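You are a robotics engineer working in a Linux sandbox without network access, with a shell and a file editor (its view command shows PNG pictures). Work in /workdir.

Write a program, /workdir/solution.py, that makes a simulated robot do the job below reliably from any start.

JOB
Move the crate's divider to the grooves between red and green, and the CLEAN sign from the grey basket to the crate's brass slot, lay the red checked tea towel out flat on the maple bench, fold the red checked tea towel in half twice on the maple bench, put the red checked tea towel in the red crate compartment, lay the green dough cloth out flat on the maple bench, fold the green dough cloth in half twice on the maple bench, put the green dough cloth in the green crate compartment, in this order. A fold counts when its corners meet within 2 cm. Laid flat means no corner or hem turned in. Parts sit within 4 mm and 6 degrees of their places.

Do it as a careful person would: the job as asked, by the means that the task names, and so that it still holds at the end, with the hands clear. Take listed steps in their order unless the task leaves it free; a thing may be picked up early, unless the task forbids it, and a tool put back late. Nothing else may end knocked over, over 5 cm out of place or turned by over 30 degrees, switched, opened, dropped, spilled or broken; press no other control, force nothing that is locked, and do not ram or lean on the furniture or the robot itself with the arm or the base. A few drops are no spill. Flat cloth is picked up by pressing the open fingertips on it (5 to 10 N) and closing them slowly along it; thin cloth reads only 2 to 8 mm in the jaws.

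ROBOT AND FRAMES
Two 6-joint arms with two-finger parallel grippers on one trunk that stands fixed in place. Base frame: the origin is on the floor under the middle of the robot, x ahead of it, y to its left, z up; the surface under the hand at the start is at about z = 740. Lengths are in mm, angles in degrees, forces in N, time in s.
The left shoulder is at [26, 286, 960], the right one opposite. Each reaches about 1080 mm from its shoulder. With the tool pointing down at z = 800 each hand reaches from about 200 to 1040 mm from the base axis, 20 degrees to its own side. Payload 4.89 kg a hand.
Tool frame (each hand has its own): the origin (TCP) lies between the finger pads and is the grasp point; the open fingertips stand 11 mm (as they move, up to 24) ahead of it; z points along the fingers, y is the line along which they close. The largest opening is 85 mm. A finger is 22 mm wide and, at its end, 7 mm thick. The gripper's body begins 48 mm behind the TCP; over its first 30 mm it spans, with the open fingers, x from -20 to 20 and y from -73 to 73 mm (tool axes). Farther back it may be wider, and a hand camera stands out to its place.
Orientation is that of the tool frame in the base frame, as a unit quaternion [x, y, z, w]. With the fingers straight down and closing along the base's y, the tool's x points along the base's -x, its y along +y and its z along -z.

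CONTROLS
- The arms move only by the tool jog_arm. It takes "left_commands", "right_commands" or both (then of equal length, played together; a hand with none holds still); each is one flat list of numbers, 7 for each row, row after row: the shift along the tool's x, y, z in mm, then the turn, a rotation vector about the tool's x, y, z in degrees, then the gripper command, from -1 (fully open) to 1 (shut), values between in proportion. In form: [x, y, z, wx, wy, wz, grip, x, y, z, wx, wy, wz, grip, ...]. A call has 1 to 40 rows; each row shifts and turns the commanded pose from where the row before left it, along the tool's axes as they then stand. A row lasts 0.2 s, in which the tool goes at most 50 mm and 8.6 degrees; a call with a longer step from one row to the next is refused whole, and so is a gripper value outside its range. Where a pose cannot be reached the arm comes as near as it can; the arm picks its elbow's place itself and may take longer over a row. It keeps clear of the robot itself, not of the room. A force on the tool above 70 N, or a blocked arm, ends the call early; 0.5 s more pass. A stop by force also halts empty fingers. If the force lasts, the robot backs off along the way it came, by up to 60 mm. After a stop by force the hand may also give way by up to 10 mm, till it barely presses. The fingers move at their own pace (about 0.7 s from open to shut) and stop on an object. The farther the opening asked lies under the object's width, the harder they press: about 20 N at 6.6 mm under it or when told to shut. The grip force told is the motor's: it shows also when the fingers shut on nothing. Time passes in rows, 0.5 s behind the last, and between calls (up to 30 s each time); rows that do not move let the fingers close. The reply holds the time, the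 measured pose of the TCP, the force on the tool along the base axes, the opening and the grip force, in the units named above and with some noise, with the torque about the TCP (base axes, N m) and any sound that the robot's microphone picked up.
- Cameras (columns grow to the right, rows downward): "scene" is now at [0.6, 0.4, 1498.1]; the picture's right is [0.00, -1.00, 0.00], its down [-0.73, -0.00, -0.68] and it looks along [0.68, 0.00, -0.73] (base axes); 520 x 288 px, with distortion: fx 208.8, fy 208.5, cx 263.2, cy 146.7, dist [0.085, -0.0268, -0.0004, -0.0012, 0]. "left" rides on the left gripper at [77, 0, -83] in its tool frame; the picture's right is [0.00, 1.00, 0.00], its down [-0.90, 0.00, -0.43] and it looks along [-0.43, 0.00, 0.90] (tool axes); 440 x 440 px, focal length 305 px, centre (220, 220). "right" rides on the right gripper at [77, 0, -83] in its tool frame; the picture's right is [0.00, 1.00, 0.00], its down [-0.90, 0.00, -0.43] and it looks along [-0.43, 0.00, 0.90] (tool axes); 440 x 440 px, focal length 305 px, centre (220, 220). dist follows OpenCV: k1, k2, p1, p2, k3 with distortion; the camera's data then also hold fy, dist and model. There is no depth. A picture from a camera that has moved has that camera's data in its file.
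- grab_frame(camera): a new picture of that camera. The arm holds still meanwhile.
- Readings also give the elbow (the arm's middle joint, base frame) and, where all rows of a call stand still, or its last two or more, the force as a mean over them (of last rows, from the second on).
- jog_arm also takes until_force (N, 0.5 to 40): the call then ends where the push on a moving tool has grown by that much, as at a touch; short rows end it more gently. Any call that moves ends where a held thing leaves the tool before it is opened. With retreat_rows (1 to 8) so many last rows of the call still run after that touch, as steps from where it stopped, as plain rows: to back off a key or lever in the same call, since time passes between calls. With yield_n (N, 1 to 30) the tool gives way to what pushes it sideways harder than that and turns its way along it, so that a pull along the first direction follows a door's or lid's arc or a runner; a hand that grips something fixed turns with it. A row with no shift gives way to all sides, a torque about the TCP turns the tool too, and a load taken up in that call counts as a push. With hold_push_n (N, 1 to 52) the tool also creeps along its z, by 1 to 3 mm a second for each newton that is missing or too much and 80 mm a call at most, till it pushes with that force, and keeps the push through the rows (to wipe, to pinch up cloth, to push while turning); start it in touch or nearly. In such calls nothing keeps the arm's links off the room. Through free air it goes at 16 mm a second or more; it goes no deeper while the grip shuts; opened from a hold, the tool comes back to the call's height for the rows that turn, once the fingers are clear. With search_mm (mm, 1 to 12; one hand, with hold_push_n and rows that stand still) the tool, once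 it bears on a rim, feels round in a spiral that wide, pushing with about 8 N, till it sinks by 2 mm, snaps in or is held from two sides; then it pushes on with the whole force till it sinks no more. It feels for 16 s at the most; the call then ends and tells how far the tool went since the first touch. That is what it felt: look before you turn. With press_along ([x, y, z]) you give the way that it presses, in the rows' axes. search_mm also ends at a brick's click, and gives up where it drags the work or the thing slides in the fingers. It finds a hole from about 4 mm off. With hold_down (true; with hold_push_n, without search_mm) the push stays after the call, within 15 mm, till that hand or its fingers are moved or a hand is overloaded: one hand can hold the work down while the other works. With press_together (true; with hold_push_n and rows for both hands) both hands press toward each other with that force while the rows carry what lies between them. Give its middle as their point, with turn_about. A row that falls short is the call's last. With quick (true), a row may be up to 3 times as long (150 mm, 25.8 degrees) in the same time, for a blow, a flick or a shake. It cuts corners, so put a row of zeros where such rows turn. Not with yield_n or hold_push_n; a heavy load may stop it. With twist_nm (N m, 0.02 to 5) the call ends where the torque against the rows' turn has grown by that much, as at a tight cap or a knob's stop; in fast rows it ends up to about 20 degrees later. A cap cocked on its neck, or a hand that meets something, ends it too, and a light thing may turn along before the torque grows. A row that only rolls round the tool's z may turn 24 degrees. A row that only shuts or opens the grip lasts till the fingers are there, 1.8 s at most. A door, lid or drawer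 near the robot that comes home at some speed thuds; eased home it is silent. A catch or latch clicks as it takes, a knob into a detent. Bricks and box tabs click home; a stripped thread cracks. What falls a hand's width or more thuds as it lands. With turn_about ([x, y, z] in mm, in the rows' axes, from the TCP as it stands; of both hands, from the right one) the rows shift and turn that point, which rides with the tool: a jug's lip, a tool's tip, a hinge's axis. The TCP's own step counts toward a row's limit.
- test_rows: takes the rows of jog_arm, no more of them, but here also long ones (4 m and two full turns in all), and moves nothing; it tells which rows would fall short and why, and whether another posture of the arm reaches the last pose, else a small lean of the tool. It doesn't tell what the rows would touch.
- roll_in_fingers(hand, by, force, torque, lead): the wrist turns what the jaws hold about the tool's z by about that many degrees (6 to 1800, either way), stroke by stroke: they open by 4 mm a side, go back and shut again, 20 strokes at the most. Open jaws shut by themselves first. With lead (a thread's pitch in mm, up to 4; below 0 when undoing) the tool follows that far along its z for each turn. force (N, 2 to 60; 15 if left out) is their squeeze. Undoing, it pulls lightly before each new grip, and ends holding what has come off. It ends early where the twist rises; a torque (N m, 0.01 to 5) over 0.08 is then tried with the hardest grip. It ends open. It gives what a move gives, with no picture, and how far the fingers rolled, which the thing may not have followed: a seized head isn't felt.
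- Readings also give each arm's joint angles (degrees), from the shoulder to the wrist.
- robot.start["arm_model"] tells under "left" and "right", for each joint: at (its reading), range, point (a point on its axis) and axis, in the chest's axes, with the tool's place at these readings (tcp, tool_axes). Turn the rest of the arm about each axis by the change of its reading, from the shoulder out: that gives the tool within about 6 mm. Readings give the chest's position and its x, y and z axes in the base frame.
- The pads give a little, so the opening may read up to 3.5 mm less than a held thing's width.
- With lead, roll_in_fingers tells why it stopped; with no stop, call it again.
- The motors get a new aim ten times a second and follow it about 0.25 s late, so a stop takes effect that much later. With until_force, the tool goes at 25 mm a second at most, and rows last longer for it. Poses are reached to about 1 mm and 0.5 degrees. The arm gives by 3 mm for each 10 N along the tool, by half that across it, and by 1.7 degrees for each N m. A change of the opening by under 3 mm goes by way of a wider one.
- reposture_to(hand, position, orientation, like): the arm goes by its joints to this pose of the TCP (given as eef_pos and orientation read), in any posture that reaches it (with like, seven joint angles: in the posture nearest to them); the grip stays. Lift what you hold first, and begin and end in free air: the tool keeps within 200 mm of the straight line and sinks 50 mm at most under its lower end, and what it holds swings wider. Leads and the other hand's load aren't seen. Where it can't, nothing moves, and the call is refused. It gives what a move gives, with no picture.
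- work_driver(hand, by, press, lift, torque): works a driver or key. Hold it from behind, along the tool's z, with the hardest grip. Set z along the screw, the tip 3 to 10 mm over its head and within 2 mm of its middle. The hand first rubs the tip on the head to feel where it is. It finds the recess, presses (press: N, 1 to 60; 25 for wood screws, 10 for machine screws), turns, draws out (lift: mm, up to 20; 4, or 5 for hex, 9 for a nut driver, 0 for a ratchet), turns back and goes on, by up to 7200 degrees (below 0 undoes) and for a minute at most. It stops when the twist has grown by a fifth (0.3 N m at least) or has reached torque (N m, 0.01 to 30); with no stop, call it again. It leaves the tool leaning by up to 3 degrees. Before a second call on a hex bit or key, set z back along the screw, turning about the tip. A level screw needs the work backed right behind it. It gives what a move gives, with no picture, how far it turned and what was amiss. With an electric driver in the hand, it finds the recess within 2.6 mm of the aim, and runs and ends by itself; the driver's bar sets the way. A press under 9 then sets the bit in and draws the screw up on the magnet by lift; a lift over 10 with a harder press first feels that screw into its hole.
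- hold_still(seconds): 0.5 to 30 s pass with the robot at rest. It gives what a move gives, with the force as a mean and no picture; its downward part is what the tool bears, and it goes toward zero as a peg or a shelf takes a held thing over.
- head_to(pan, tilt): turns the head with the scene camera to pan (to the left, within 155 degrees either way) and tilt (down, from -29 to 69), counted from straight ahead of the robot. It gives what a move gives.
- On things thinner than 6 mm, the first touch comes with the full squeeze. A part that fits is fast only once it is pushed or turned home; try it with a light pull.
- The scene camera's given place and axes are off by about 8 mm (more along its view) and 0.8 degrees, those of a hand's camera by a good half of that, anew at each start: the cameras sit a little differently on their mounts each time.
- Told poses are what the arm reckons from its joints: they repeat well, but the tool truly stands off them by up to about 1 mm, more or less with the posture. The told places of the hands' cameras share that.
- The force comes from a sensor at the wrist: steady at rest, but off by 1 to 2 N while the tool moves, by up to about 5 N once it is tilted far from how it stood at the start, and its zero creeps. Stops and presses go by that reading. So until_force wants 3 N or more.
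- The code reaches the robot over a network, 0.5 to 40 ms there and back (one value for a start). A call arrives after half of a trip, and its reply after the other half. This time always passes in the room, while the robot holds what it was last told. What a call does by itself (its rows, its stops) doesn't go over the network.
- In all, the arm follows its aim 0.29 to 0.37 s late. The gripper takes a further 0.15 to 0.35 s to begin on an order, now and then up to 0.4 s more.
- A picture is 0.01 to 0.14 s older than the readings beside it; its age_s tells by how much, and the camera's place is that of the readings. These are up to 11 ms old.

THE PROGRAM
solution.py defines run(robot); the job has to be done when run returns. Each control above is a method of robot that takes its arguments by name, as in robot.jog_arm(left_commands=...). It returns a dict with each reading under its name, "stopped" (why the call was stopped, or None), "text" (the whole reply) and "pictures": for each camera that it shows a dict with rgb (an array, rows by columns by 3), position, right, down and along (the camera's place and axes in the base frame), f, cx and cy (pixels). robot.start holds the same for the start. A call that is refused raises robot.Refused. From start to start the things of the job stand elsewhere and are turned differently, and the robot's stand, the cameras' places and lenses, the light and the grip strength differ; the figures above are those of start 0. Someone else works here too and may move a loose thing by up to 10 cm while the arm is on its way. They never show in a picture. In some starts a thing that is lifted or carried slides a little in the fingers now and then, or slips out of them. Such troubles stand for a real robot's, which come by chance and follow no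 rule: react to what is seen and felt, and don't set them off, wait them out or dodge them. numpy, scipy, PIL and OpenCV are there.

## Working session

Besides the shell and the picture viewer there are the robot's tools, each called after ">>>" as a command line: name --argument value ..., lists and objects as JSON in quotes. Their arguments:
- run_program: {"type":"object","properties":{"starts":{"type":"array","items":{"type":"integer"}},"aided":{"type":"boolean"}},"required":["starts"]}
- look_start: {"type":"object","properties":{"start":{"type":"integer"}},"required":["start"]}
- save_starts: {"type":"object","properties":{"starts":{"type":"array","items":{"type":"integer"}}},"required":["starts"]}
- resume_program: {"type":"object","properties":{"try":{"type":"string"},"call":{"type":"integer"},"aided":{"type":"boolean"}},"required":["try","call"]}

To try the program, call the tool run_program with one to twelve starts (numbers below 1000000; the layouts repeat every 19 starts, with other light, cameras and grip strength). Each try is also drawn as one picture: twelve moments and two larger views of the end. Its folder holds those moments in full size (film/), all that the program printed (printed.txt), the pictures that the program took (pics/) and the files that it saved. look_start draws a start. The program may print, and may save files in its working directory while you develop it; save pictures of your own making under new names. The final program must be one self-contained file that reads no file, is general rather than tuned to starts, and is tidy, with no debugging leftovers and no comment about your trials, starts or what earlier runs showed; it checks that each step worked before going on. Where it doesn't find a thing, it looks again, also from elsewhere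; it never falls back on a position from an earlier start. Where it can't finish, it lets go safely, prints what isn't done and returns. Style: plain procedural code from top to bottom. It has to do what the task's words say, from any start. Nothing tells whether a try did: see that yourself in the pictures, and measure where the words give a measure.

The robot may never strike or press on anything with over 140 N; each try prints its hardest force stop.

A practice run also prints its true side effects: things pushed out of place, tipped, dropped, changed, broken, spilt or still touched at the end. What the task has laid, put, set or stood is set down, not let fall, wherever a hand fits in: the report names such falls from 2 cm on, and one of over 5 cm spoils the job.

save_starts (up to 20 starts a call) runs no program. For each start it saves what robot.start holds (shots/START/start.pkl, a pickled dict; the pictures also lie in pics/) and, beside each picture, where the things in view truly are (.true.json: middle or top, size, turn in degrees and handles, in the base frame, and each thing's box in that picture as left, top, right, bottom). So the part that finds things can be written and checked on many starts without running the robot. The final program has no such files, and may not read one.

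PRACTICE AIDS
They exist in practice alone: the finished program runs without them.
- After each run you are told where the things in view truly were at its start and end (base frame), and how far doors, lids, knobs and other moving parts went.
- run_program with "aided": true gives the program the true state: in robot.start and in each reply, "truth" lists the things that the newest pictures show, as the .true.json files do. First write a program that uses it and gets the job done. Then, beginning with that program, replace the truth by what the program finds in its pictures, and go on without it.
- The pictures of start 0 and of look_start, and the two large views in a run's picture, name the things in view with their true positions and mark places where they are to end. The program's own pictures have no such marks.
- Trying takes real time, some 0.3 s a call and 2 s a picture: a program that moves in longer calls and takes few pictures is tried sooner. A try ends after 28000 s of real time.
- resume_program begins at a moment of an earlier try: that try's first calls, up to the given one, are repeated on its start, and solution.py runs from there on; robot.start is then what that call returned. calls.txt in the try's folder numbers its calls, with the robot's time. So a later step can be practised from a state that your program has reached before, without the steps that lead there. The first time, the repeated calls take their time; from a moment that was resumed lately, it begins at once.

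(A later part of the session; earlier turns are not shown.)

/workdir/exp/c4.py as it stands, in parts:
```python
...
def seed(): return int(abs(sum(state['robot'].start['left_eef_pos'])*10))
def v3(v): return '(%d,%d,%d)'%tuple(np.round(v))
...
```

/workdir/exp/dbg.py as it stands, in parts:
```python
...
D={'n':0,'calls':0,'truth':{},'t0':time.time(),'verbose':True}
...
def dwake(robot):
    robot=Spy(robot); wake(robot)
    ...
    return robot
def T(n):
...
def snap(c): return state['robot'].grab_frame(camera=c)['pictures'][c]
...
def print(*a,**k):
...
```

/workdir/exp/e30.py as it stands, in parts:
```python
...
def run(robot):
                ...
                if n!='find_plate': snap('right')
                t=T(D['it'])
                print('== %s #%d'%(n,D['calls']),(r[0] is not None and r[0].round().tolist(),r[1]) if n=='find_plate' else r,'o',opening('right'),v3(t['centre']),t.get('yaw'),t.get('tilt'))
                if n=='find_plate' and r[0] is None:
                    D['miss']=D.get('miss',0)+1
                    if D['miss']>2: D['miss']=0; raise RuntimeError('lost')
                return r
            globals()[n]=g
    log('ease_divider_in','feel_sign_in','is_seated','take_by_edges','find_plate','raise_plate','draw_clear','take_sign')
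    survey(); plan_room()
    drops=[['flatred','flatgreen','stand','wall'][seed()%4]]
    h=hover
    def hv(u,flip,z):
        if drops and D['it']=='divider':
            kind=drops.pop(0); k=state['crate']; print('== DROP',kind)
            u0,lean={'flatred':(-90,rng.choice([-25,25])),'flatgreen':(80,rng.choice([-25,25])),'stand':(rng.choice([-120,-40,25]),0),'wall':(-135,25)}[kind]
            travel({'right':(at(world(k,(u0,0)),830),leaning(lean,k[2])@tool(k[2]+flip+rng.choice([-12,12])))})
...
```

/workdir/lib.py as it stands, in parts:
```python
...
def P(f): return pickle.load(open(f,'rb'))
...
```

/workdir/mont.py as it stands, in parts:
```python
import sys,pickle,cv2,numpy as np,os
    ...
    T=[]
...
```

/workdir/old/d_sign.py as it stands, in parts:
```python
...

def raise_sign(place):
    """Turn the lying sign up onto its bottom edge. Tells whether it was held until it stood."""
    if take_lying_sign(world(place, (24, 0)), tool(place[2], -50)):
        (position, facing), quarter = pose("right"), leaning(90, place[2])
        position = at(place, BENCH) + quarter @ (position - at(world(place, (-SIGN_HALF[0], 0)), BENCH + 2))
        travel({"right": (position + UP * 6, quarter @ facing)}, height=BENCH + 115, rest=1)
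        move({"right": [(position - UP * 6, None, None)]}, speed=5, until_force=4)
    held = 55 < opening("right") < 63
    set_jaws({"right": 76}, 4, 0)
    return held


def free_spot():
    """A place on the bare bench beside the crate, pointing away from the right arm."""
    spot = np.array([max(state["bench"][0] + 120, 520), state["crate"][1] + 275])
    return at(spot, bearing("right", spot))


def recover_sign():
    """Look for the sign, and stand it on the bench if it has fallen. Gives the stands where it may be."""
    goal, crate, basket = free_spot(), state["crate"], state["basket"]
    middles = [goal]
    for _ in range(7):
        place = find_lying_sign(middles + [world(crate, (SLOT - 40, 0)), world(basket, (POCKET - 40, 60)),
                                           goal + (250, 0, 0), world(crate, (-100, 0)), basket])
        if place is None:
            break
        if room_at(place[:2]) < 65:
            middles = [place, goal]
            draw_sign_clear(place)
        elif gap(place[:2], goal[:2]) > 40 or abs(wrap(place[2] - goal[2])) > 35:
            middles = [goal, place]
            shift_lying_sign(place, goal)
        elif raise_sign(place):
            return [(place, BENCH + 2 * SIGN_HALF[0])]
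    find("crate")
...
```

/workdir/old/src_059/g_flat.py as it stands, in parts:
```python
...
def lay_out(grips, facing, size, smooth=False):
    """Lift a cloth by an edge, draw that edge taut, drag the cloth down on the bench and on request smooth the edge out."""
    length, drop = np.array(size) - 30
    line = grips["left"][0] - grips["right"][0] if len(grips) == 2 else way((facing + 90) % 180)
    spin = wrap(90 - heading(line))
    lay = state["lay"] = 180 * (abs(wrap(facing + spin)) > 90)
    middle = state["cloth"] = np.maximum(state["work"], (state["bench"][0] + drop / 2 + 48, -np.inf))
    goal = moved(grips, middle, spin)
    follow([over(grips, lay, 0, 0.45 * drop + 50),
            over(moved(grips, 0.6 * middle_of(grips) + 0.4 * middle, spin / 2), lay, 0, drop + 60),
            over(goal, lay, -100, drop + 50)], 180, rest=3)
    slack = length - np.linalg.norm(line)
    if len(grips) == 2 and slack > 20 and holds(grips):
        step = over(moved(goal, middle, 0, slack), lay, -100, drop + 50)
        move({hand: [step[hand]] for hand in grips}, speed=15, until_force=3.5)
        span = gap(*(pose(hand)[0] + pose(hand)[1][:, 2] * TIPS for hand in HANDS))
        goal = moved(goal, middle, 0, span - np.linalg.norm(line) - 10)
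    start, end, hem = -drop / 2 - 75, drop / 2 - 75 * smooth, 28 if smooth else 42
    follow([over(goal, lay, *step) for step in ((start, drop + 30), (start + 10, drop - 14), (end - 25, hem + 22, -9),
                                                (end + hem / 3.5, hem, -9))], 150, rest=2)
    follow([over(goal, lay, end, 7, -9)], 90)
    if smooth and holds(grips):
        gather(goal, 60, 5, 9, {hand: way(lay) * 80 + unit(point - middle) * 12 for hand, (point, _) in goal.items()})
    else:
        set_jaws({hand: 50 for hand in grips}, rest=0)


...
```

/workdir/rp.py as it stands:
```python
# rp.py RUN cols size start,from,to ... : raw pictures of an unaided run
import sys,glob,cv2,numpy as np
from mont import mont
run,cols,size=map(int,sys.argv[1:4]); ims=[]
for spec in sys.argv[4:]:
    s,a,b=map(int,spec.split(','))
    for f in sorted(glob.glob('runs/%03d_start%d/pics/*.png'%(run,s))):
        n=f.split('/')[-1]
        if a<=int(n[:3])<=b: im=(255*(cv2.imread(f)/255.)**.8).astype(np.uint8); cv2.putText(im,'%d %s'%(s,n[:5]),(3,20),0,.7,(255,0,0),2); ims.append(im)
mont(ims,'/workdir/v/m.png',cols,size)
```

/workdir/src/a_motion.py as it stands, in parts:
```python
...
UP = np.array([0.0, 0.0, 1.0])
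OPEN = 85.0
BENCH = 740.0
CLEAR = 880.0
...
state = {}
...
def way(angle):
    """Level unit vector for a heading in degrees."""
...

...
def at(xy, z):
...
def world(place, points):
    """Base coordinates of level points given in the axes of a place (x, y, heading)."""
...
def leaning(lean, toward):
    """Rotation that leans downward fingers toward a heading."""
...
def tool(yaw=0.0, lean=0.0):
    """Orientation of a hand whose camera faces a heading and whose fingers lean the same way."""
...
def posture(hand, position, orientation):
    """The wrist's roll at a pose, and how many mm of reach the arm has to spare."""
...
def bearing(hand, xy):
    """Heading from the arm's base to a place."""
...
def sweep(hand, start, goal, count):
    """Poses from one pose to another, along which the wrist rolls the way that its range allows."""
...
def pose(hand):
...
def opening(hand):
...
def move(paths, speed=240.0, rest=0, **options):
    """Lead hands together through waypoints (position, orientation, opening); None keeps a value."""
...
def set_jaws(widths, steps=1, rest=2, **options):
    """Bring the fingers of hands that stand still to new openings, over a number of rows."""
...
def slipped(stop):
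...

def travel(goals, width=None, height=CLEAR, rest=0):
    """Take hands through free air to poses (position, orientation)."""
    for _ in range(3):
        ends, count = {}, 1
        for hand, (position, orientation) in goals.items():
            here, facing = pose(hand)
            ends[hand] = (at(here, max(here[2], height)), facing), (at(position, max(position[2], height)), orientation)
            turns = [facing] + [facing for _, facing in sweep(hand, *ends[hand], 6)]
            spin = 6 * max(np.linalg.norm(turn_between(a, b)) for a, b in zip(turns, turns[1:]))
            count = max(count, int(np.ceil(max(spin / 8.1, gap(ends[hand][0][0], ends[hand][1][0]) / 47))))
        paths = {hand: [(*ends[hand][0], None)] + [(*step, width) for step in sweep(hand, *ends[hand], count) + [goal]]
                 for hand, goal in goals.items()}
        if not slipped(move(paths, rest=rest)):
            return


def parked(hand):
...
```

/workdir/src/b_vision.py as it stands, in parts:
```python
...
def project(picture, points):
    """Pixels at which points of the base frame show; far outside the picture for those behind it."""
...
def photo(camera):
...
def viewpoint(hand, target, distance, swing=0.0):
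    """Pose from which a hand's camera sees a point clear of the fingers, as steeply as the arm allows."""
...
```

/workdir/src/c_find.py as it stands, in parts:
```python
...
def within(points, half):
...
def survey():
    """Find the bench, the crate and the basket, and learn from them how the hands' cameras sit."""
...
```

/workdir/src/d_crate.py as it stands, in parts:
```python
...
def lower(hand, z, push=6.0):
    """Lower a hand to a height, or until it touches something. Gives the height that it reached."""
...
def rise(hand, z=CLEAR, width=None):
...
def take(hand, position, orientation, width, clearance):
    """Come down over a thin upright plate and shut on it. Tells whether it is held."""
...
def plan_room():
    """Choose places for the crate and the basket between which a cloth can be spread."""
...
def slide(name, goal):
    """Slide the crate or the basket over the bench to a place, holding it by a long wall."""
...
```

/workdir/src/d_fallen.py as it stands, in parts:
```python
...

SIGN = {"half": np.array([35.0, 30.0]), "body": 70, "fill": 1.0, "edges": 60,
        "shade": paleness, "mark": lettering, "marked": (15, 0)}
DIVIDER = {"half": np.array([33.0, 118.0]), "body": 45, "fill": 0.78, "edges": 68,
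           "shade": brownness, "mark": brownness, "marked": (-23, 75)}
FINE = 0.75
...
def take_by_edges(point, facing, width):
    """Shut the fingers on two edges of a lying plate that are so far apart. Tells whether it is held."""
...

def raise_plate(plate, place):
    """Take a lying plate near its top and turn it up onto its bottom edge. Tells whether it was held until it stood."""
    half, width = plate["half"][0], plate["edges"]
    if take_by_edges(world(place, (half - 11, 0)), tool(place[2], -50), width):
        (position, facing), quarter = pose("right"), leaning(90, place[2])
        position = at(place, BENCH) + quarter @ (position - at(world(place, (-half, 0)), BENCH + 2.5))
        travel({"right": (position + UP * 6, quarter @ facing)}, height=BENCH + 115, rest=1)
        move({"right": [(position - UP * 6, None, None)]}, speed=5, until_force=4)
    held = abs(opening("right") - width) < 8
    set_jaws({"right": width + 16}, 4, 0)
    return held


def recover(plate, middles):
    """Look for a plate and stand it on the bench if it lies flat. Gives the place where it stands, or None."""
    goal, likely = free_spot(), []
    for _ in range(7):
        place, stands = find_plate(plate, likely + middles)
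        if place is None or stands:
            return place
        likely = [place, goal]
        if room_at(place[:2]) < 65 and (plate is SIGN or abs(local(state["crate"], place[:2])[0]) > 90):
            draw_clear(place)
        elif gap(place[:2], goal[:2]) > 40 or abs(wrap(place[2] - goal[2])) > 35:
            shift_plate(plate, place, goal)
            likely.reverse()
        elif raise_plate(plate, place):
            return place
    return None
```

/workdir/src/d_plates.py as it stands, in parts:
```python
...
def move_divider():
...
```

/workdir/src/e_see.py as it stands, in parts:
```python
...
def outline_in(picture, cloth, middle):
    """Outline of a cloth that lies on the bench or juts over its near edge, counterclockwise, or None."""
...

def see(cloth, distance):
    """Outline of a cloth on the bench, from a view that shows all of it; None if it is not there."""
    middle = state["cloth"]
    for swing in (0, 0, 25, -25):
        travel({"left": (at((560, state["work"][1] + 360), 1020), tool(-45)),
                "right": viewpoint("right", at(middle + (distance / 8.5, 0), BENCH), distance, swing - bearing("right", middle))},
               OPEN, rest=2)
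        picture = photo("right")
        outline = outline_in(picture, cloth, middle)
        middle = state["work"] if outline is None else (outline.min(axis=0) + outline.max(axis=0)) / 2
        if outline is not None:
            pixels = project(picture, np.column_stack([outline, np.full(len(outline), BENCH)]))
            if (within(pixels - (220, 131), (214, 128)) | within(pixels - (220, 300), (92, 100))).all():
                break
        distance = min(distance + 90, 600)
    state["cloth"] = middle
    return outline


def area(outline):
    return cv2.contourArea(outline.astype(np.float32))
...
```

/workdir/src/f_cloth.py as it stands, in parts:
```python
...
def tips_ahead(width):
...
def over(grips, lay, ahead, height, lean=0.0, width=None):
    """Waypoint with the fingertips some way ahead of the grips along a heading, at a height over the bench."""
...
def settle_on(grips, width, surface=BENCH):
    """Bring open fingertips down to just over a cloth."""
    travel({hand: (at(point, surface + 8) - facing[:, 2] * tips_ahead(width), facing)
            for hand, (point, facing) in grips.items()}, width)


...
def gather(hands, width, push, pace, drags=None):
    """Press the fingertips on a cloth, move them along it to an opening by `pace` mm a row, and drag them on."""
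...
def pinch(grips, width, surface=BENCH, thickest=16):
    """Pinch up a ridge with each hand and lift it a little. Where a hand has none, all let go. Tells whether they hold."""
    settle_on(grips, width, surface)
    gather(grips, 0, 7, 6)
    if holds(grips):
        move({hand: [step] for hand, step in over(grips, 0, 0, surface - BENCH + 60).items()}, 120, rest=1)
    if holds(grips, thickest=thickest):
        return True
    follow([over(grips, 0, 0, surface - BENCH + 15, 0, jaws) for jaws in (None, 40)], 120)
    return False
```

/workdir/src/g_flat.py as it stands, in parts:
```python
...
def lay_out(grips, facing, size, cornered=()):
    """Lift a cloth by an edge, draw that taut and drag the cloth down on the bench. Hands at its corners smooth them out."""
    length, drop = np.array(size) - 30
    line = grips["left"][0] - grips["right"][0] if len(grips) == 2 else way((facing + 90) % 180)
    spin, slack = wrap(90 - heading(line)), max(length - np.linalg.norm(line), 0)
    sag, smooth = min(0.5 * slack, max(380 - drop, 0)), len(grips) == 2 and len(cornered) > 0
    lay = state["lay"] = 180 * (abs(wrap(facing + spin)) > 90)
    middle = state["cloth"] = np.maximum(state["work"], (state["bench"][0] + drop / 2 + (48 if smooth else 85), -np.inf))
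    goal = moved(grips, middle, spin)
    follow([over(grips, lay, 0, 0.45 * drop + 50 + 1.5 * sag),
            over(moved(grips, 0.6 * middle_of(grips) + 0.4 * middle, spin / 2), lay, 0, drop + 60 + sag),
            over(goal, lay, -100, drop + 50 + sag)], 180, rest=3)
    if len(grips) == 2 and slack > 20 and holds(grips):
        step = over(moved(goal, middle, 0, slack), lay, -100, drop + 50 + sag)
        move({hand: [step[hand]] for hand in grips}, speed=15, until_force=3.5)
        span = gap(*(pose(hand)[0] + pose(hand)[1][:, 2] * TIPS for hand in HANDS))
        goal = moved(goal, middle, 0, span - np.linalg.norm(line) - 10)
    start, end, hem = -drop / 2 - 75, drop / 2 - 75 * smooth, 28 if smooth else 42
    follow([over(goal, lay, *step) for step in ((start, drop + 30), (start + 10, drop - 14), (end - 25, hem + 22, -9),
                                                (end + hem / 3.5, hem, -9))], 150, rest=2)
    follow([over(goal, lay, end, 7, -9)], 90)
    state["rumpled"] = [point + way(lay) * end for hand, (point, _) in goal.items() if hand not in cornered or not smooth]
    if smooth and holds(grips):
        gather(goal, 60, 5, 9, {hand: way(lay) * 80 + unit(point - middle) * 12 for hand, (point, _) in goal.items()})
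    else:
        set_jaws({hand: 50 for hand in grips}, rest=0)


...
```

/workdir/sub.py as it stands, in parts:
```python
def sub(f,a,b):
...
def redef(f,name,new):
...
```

View /workdir/v/m.png

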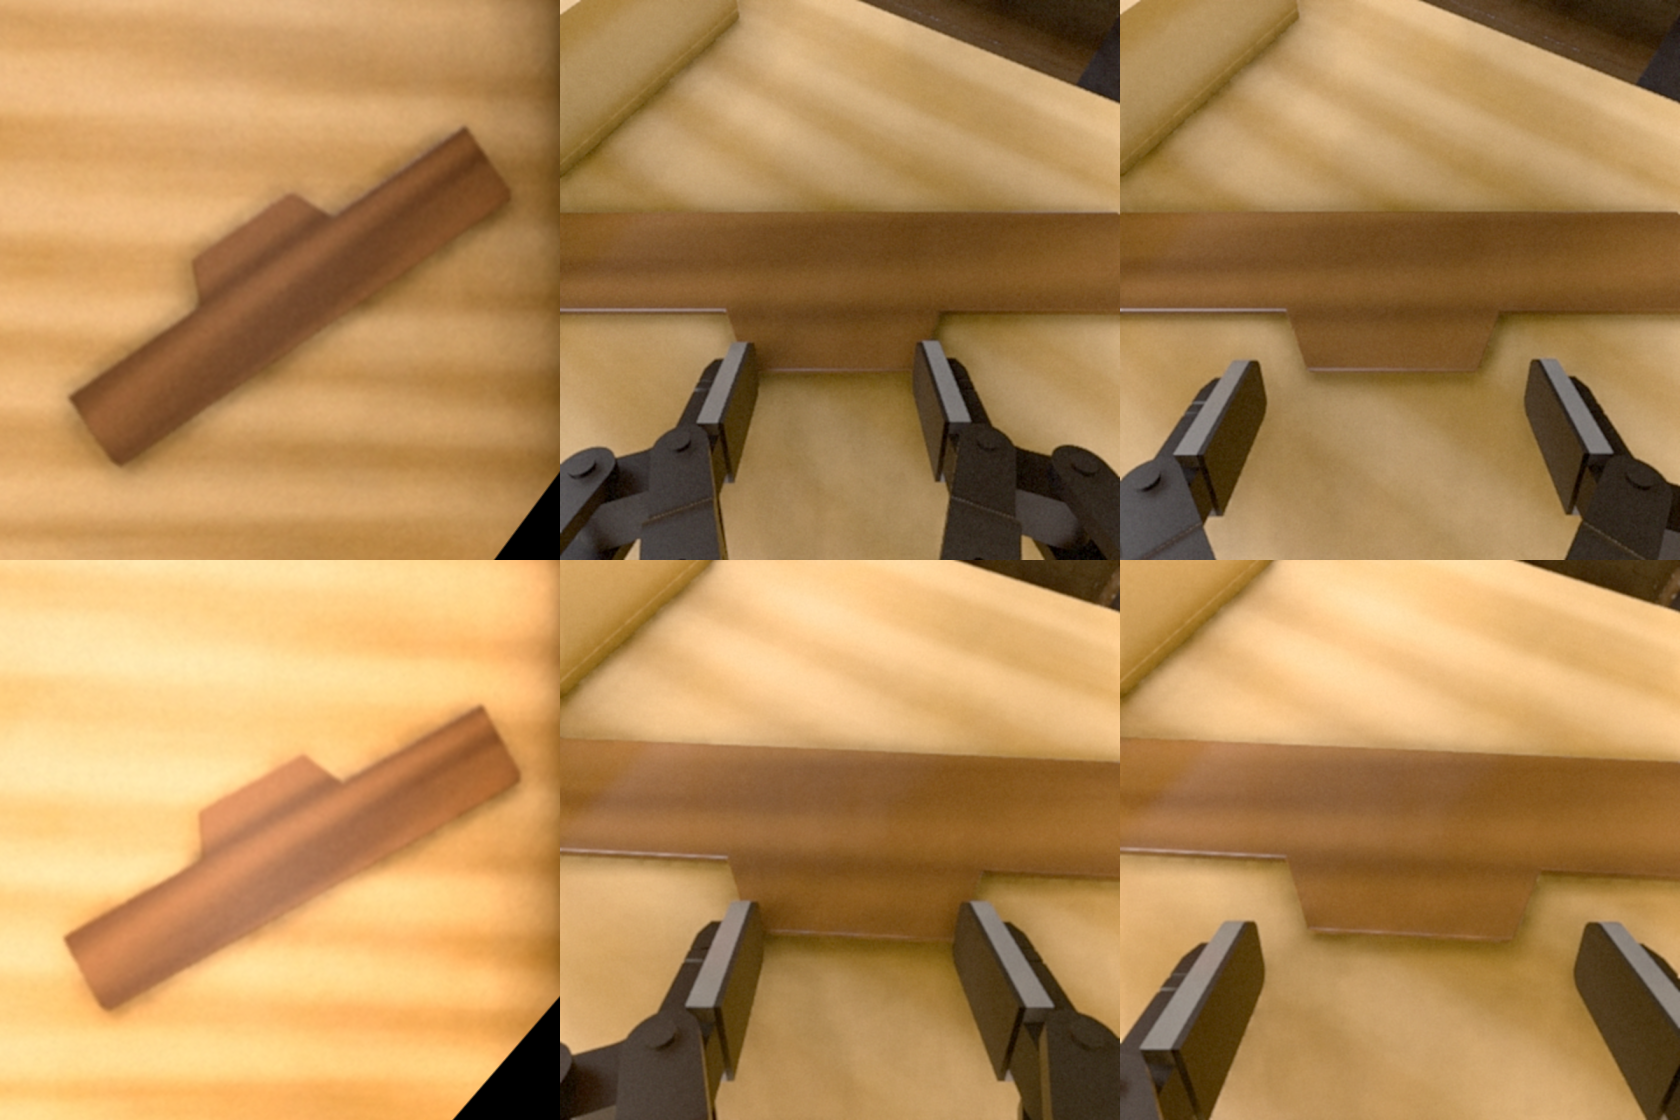

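```bash
cd /workdir && cp -r src old/src_062 && cat mkr.py && cat > /tmp/ed.py <<'E'
from sub import *
f='src/g_flat.py'
sub(f,'''    sag, smooth = min(0.5 * slack, max(380 - drop, 0)), len(grips) == 2 and len(cornered) > 0
''','''    smooth = len(grips) == 2 and len(cornered) > 0
''')
sub(f,"0.45 * drop + 50 + 1.5 * sag","0.45 * drop + 50")
sub(f,"drop + 60 + sag","drop + 60")
sub(f,"over(goal, lay, -100, drop + 50 + sag)","over(goal, lay, -100, drop + 50)")
sub(f,"lay, -100, drop + 50 + sag)","lay, -100, drop + 50)")
E
cat sub.py; grep -n "sag" src/*.py
```

```text
# python3 mkr.py RUN START PIC < body
exec(open('/workdir/lib.py').read())
import base64,subprocess
p=P(glob.glob('/workdir/runs/%03d_start%s/p%03d_*.pkl'%(int(sys.argv[1]),sys.argv[2],int(sys.argv[3])))[0])
def lit(x): return 'np.array(%r)'%x.tolist() if isinstance(x,np.ndarray) else '{'+','.join('%r:%s'%(k,lit(v)) for k,v in x.items())+'}' if isinstance(x,dict) else repr(float(x) if isinstance(x,np.floating) else x)
body=''.join('    '+l for l in sys.stdin)
open('/workdir/exp/r.py','w').write("@guarded\ndef run(robot):\n    robot=dwake(robot); D['verbose']=False; state.update(%s)\n%s"%(lit(p['state']),body))
subprocess.call(['/workdir/mk.sh','r'])
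def sub(f,a,b):
    f=f if '/' in f else 'src/'+f
    s=open('/workdir/'+f).read(); assert s.count(a)==1,(f,a,s.count(a)); open('/workdir/'+f,'w').write(s.replace(a,b))
def redef(f,name,new):
    import re
    f=f if '/' in f else 'src/'+f
    s=open('/workdir/'+f).read(); m=re.search(r'^def %s\(.*?(?=^\S(?!\s*\))|\Z)'%name,s[0:],re.S|re.M) 
    a=s.index('def %s('%name); m=re.search(r'\n\n\n(?=\S)',s[a:]); b=a+m.start()+1 if m else len(s)
    open('/workdir/'+f,'w').write(s[:a]+new.lstrip('\n')+s[b:] if new else s[:a]+s[b+2:])
src/g_flat.py:84:    sag, smooth = min(0.5 * slack, max(380 - drop, 0)), len(grips) == 2 and len(cornered) > 0
src/g_flat.py:88:    follow([over(grips, lay, 0, 0.45 * drop + 50 + 1.5 * sag),
src/g_flat.py:89:            over(moved(grips, 0.6 * middle_of(grips) + 0.4 * middle, spin / 2), lay, 0, drop + 60 + sag),
src/g_flat.py:90:            over(goal, lay, -100, drop + 50 + sag)], 180, rest=3)
src/g_flat.py:92:        step = over(moved(goal, middle, 0, slack), lay, -100, drop + 50 + sag)
```

```bash
cd /workdir && PYTHONPATH=/workdir python3 /tmp/ed.py; ls runs/061_start329/pics | tr '\n' ' ' | sed 's/[0-9]*_[a-z]*.json//g' | cut -c1-700; echo; sed -n 62,84p runs/061_start329/calls.txt | cut -c1-170; cat bg.py | head -20
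```

```text
 000_left.png  000_right.png  000_scene.png  002_scene.png  004_right.png  005_left.png  008_right.png  009_left.png  011_right.png  012_left.png  015_right.png  016_left.png  025_right.png  028_right.png  036_right.png  057_left.png  059_right.png  070_right.png  081_right.png  091_left.png  095_left.png  108_right.png  110_right.png  118_right.png  120_right.png  122_right.png  124_right.png  131_right.png  133_right.png  140_right.png  146_right.png  152_right.png  158_right.png  170_right.png  172_right.png  177_right.png  189_right.png  191_right.png  197_right.png  210_right.png  212_right.png  223_right.png  231_right.png  237_right.png  243_right.png  249_right.png  256_right.png  26

62 106.0 s jog_arm
63 109.8 s jog_arm
64 109.8 s grab_frame
65 112.4 s jog_arm
66 115.8 s jog_arm
67 117.4 s jog_arm
68 118.8 s jog_arm
69 119.6 s jog_arm
70 120.8 s jog_arm
71 123.4 s jog_arm
72 123.4 s grab_frame
73 124.3 s jog_arm
74 125.5 s jog_arm
75 125.5 s grab_frame
76 130.5 s jog_arm
77 134.9 s jog_arm
78 136.4 s jog_arm
79 141.2 s jog_arm
80 148.7 s jog_arm
81 153.9 s jog_arm
82 154.9 s jog_arm
83 157.5 s jog_arm
84 161.5 s jog_arm
exec(open('/workdir/lib.py').read())
from multiprocessing import Pool
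def one(d):
    b=None
    for f in sorted(glob.glob(d+'/p*.pkl'))[9:]:
        p=P(f)
        if p['cam']=='left' and 'fetch' in p['who']+['fetch' if 'find' in p['who'] else '']: b=p
        if 'see' in p['who']: break
    else: return None
    state.update(p['state']); g=basket_grips(remounted(b,state['mounts']['left']),TOWEL)
    if not g or len(g)<2: return None
    c=np.array(TT(p,'tea')['own_corners']); c0=np.array(TT(b,'tea')['own_corners']); L=lambda q:'(%d,%d)'%tuple(local(state['basket'],q[:2]))
    return (int(gap(c[0],c[3])),'%s R%s lean %d c2%s c3%s L%s c1%s yaw %d x %d'%(d[-12:],L(g['right'][0]),np.degrees(np.arccos(-g['right'][1][2,2]*.99999)),L(c0[2]),L(c0[3]),L(g['left'][0]),L(c0[1]),state['basket'][2],state['basket'][0]))
for r in sorted(x for x in Pool(2).map(one,[d for r in sys.argv[1:] for d in dirs(int(r))]) if x): print(*r)
```

```bash
cd /workdir && python3 rp.py 61 4 400 329,91,110 && echo ok
```

```text
ok
```

View /workdir/v/m.png

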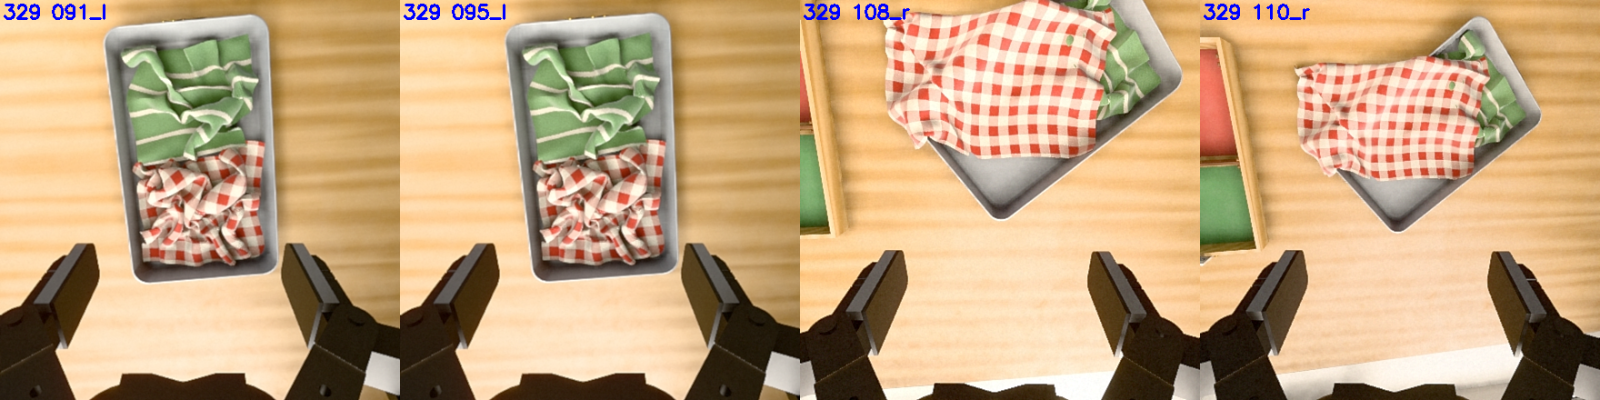

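```bash
cd /workdir && cat > /tmp/ed.py <<'E'
from sub import *
redef('e_see.py','see','''
def see(cloth, distance):
    """Outline of a cloth on the bench, from a view that shows all of it; None if it is not there."""
    middle, yaw = state["cloth"], 0
    for swing in (0, 0, 25, -25):
        target = at(middle + way(yaw) * distance / 8.5, BENCH)
        travel({"left": (at((560, state["work"][1] + 360 + yaw), 1020), tool(-45)),
                "right": viewpoint("right", target, distance, yaw + swing - bearing("right", middle))}, OPEN, rest=2)
        picture = photo("right")
        outline = outline_in(picture, cloth, middle)
        middle = state["work"] if outline is None else (outline.min(axis=0) + outline.max(axis=0)) / 2
        if outline is not None:
            pixels = project(picture, np.column_stack([outline, np.full(len(outline), BENCH)]))
            if (within(pixels - (220, 131), (214, 128)) | within(pixels - (220, 300), (92, 100))).all():
                break
            yaw = max(yaw, 90 * (np.ptp(outline[:, 0]) > max(np.ptp(outline[:, 1]), 330)))
        distance = min(distance + 90, 600)
    state["cloth"] = middle
    return outline
''')
sub('a_motion.py','''def travel(goals, width=None, height=CLEAR, rest=0):
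    """Take hands through free air to poses (position, orientation)."""''','''def blocked(stop):
    return bool(stop) and not slipped(stop) and stop != "out of reach"


def travel(goals, width=None, height=CLEAR, rest=0):
    """Take hands through free air to poses (position, orientation). Tells whether the way was free."""''')
sub('a_motion.py','''        if not slipped(move(paths, rest=rest)):
            return
''','''        stop = move(paths, rest=rest)
        if not slipped(stop):
            break
    return not blocked(stop)
''')
sub('f_cloth.py','''    """Bring open fingertips down to just over a cloth."""
    travel({hand: (at(point, surface + 8) - facing[:, 2] * tips_ahead(width), facing)
            for hand, (point, facing) in grips.items()}, width)''','''    """Bring open fingertips down to just over a cloth. Tells whether they got there."""
    return travel({hand: (at(point, surface + 8) - facing[:, 2] * tips_ahead(width), facing)
                   for hand, (point, facing) in grips.items()}, width)''')
sub('f_cloth.py','''    settle_on(grips, width, surface)
    gather(grips, 0, 7, 6)''','''    if not settle_on(grips, width, surface):
        return False
    gather(grips, 0, 7, 6)''')
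f='d_fallen.py'
sub(f,'''"fill": 1.0, "edges": 60,
        "shade"''','''"fill": 1.0,
        "shade"''')
sub(f,'''"fill": 0.78, "edges": 68,
''','''"fill": 0.78,
''')
redef(f,'raise_plate','''
def raise_sign(place):
    """Take the lying sign near its top and turn it up onto its bottom edge. Tells whether it was held until it stood."""
    half, width = SIGN["half"] * (1, 2)
    if take_by_edges(world(place, (half - 11, 0)), tool(place[2], -50), width):
        (position, facing), quarter = pose("right"), leaning(90, place[2])
        position = at(place, BENCH) + quarter @ (position - at(world(place, (-half, 0)), BENCH + 2.5))
        travel({"right": (position + UP * 6, quarter @ facing)}, height=BENCH + 115, rest=1)
        move({"right": [(position - UP * 6, None, None)]}, speed=5, until_force=4)
    held = abs(opening("right") - width) < 8
    set_jaws({"right": width + 16}, 4, 0)
    return held


def raise_divider(place):
    """Turn the lying divider upright in the air, where the left hand takes it to stand it up. Tells whether that was done."""
    width, passed = 2 * DIVIDER["half"][0], False
    middle, grip = at(world(place, (130, 0)), 980), at(way(place[2] + 90) * 72, 12)
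    if take_by_edges(place[:2], tool(place[2] + 90), width):
        (position, facing), quarter = pose("right"), leaning(90, place[2])
        travel({"right": (middle + quarter @ (position - at(place, BENCH + 3)), quarter @ facing)}, height=middle[2])
        passed = abs(opening("right") - width) < 8 and take("left", middle + grip, tool(place[2] - 90), 30, 50)
        if not passed:
            travel({"right": (position + UP * 2, facing), "left": parked("left")}, height=middle[2])
    set_jaws({"right": width + 16}, rest=0)
    if passed:
        move({"right": [(pose("right")[0] - at(way(place[2]) * 40, 0), None, None)]})
        travel({"right": parked("right")})
        travel({"left": (at(place, BENCH + width / 2 + 14) + grip, pose("left")[1])}, rest=1)
        lower("left", BENCH + width / 2 + grip[2] - 5)
        for jaws in (10, 30):
            set_jaws({"left": jaws}, rest=0)
        travel({"left": parked("left")})
    return passed
''')
sub(f,'''        elif raise_plate(plate, place):''','''        elif (raise_sign if plate is SIGN else raise_divider)(place):''')
E
PYTHONPATH=/workdir python3 /tmp/ed.py && sed -i "s/'raise_plate'/'raise_sign','raise_divider'/" exp/e30.py && cat > exp/e36.py <<'E'
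@guarded
def run(robot):
    robot=dwake(robot); D['verbose']=False
    rng=np.random.default_rng(seed()); D['it']='divider'
    def log(*names):
        for n in names:
            def g(*a,n=n,f=globals()[n]):
                r=f(*a)
                if n!='find_plate': snap(a[0] if n=='take' else 'right')
                t=T(D['it'])
                print('== %s #%d t=%d'%(n,D['calls'],state['reply']['clock']),(r[0] is not None and r[0].round().tolist(),r[1]) if n=='find_plate' else r,'o',opening('right'),v3(t['centre']),t.get('yaw'),t.get('tilt'))
                if n=='find_plate' and r[0] is None:
                    D['miss']=D.get('miss',0)+1
                    if D['miss']>1: D['miss']=0; raise RuntimeError('lost')
                if state['reply']['clock']>260: raise RuntimeError('time')
                return r
            globals()[n]=g
    survey(); plan_room(); slide("crate", state["aside"]["crate"])
    drops=[['flatred','flatgreen','stand','wall','mid','mid'][seed()%6]]
    h=hover
    def hv(u,flip,z):
        if drops and D['it']=='divider':
            kind=drops.pop(0); k=state['crate']; print('== DROP',kind)
            u0,lean={'flatred':(-90,rng.choice([-25,25])),'flatgreen':(80,rng.choice([-25,25])),'stand':(rng.choice([-120,-40,25]),0),'wall':(-135,25),'mid':(rng.uniform(-170,0),0)}[kind]
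            travel({'right':(at(world(k,(u0,0)),830+50*(kind=='mid')),leaning(lean,k[2])@tool(k[2]+flip+rng.choice([-12,12])*(kind!='mid')))})
            set_jaws({'right':50}); rise('right',900); set_jaws({'right':0})
            log('ease_divider_in','is_seated','take_by_edges','find_plate','raise_divider','draw_clear','take')
        h(u,flip,z)
    globals()['hover']=hv
    try: move_divider(); print('== DONE')
    except RuntimeError as e: print('## ',e); return
E
./mk.sh e36; cat > /tmp/a.py <<'E'
exec(open('lib.py').read())
p=P('runs/053_start81/p062_right.pkl'); state.update(p['state'])
for pl in (np.array([520,-165,29.]),np.array([520,-120,60.]),np.array([613,-165,0.])):
    m=at(world(pl,(130,0)),980); q=leaning(90,pl[2])@tool(pl[2]+90)
    print(posture('right',m,q),posture('right',at(pl,760),tool(pl[2]+90)),posture('left',m+at(way(pl[2]+90)*72,62),tool(pl[2]-90)))
    print([int(posture('right',*s)['spare']) for s in sweep('right',(at(pl,980),tool(pl[2]+90)),(m,q),6)], np.abs(sweep('right',(at(pl,980),tool(pl[2]+90)),(m,q),6)[-1][1]-q).max())
E
python3 /tmp/a.py
```

```text
{'spare': np.float64(189.8037016120095), 'roll': np.float64(90.0)} {'spare': 230.67076242739836, 'roll': np.float64(104.7515699460398)} {'spare': np.float64(131.45547271432417), 'roll': np.float64(-31.484119980243367)}
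[271, 220, 167, 148, 172, 189] 3.3665396991488815e-16
{'spare': np.float64(127.72693110368816), 'roll': np.float64(90.0)} {'spare': np.float64(184.97982181457658), 'roll': np.float64(131.00403563708468)} {'spare': np.float64(220.65898389950428), 'roll': np.float64(-2.541465017512534)}
[219, 250, 198, 176, 123, 127] 1.1102230246251565e-16
{'spare': np.float64(285.27868239277046), 'roll': np.float64(90.0)} {'spare': np.float64(313.30567411225854), 'roll': np.float64(77.95058352516597)} {'spare': np.float64(-2.1717992521186034), 'roll': np.float64(-62.11464669849111)}
[280, 304, 261, 251, 270, 285] 0.0
```

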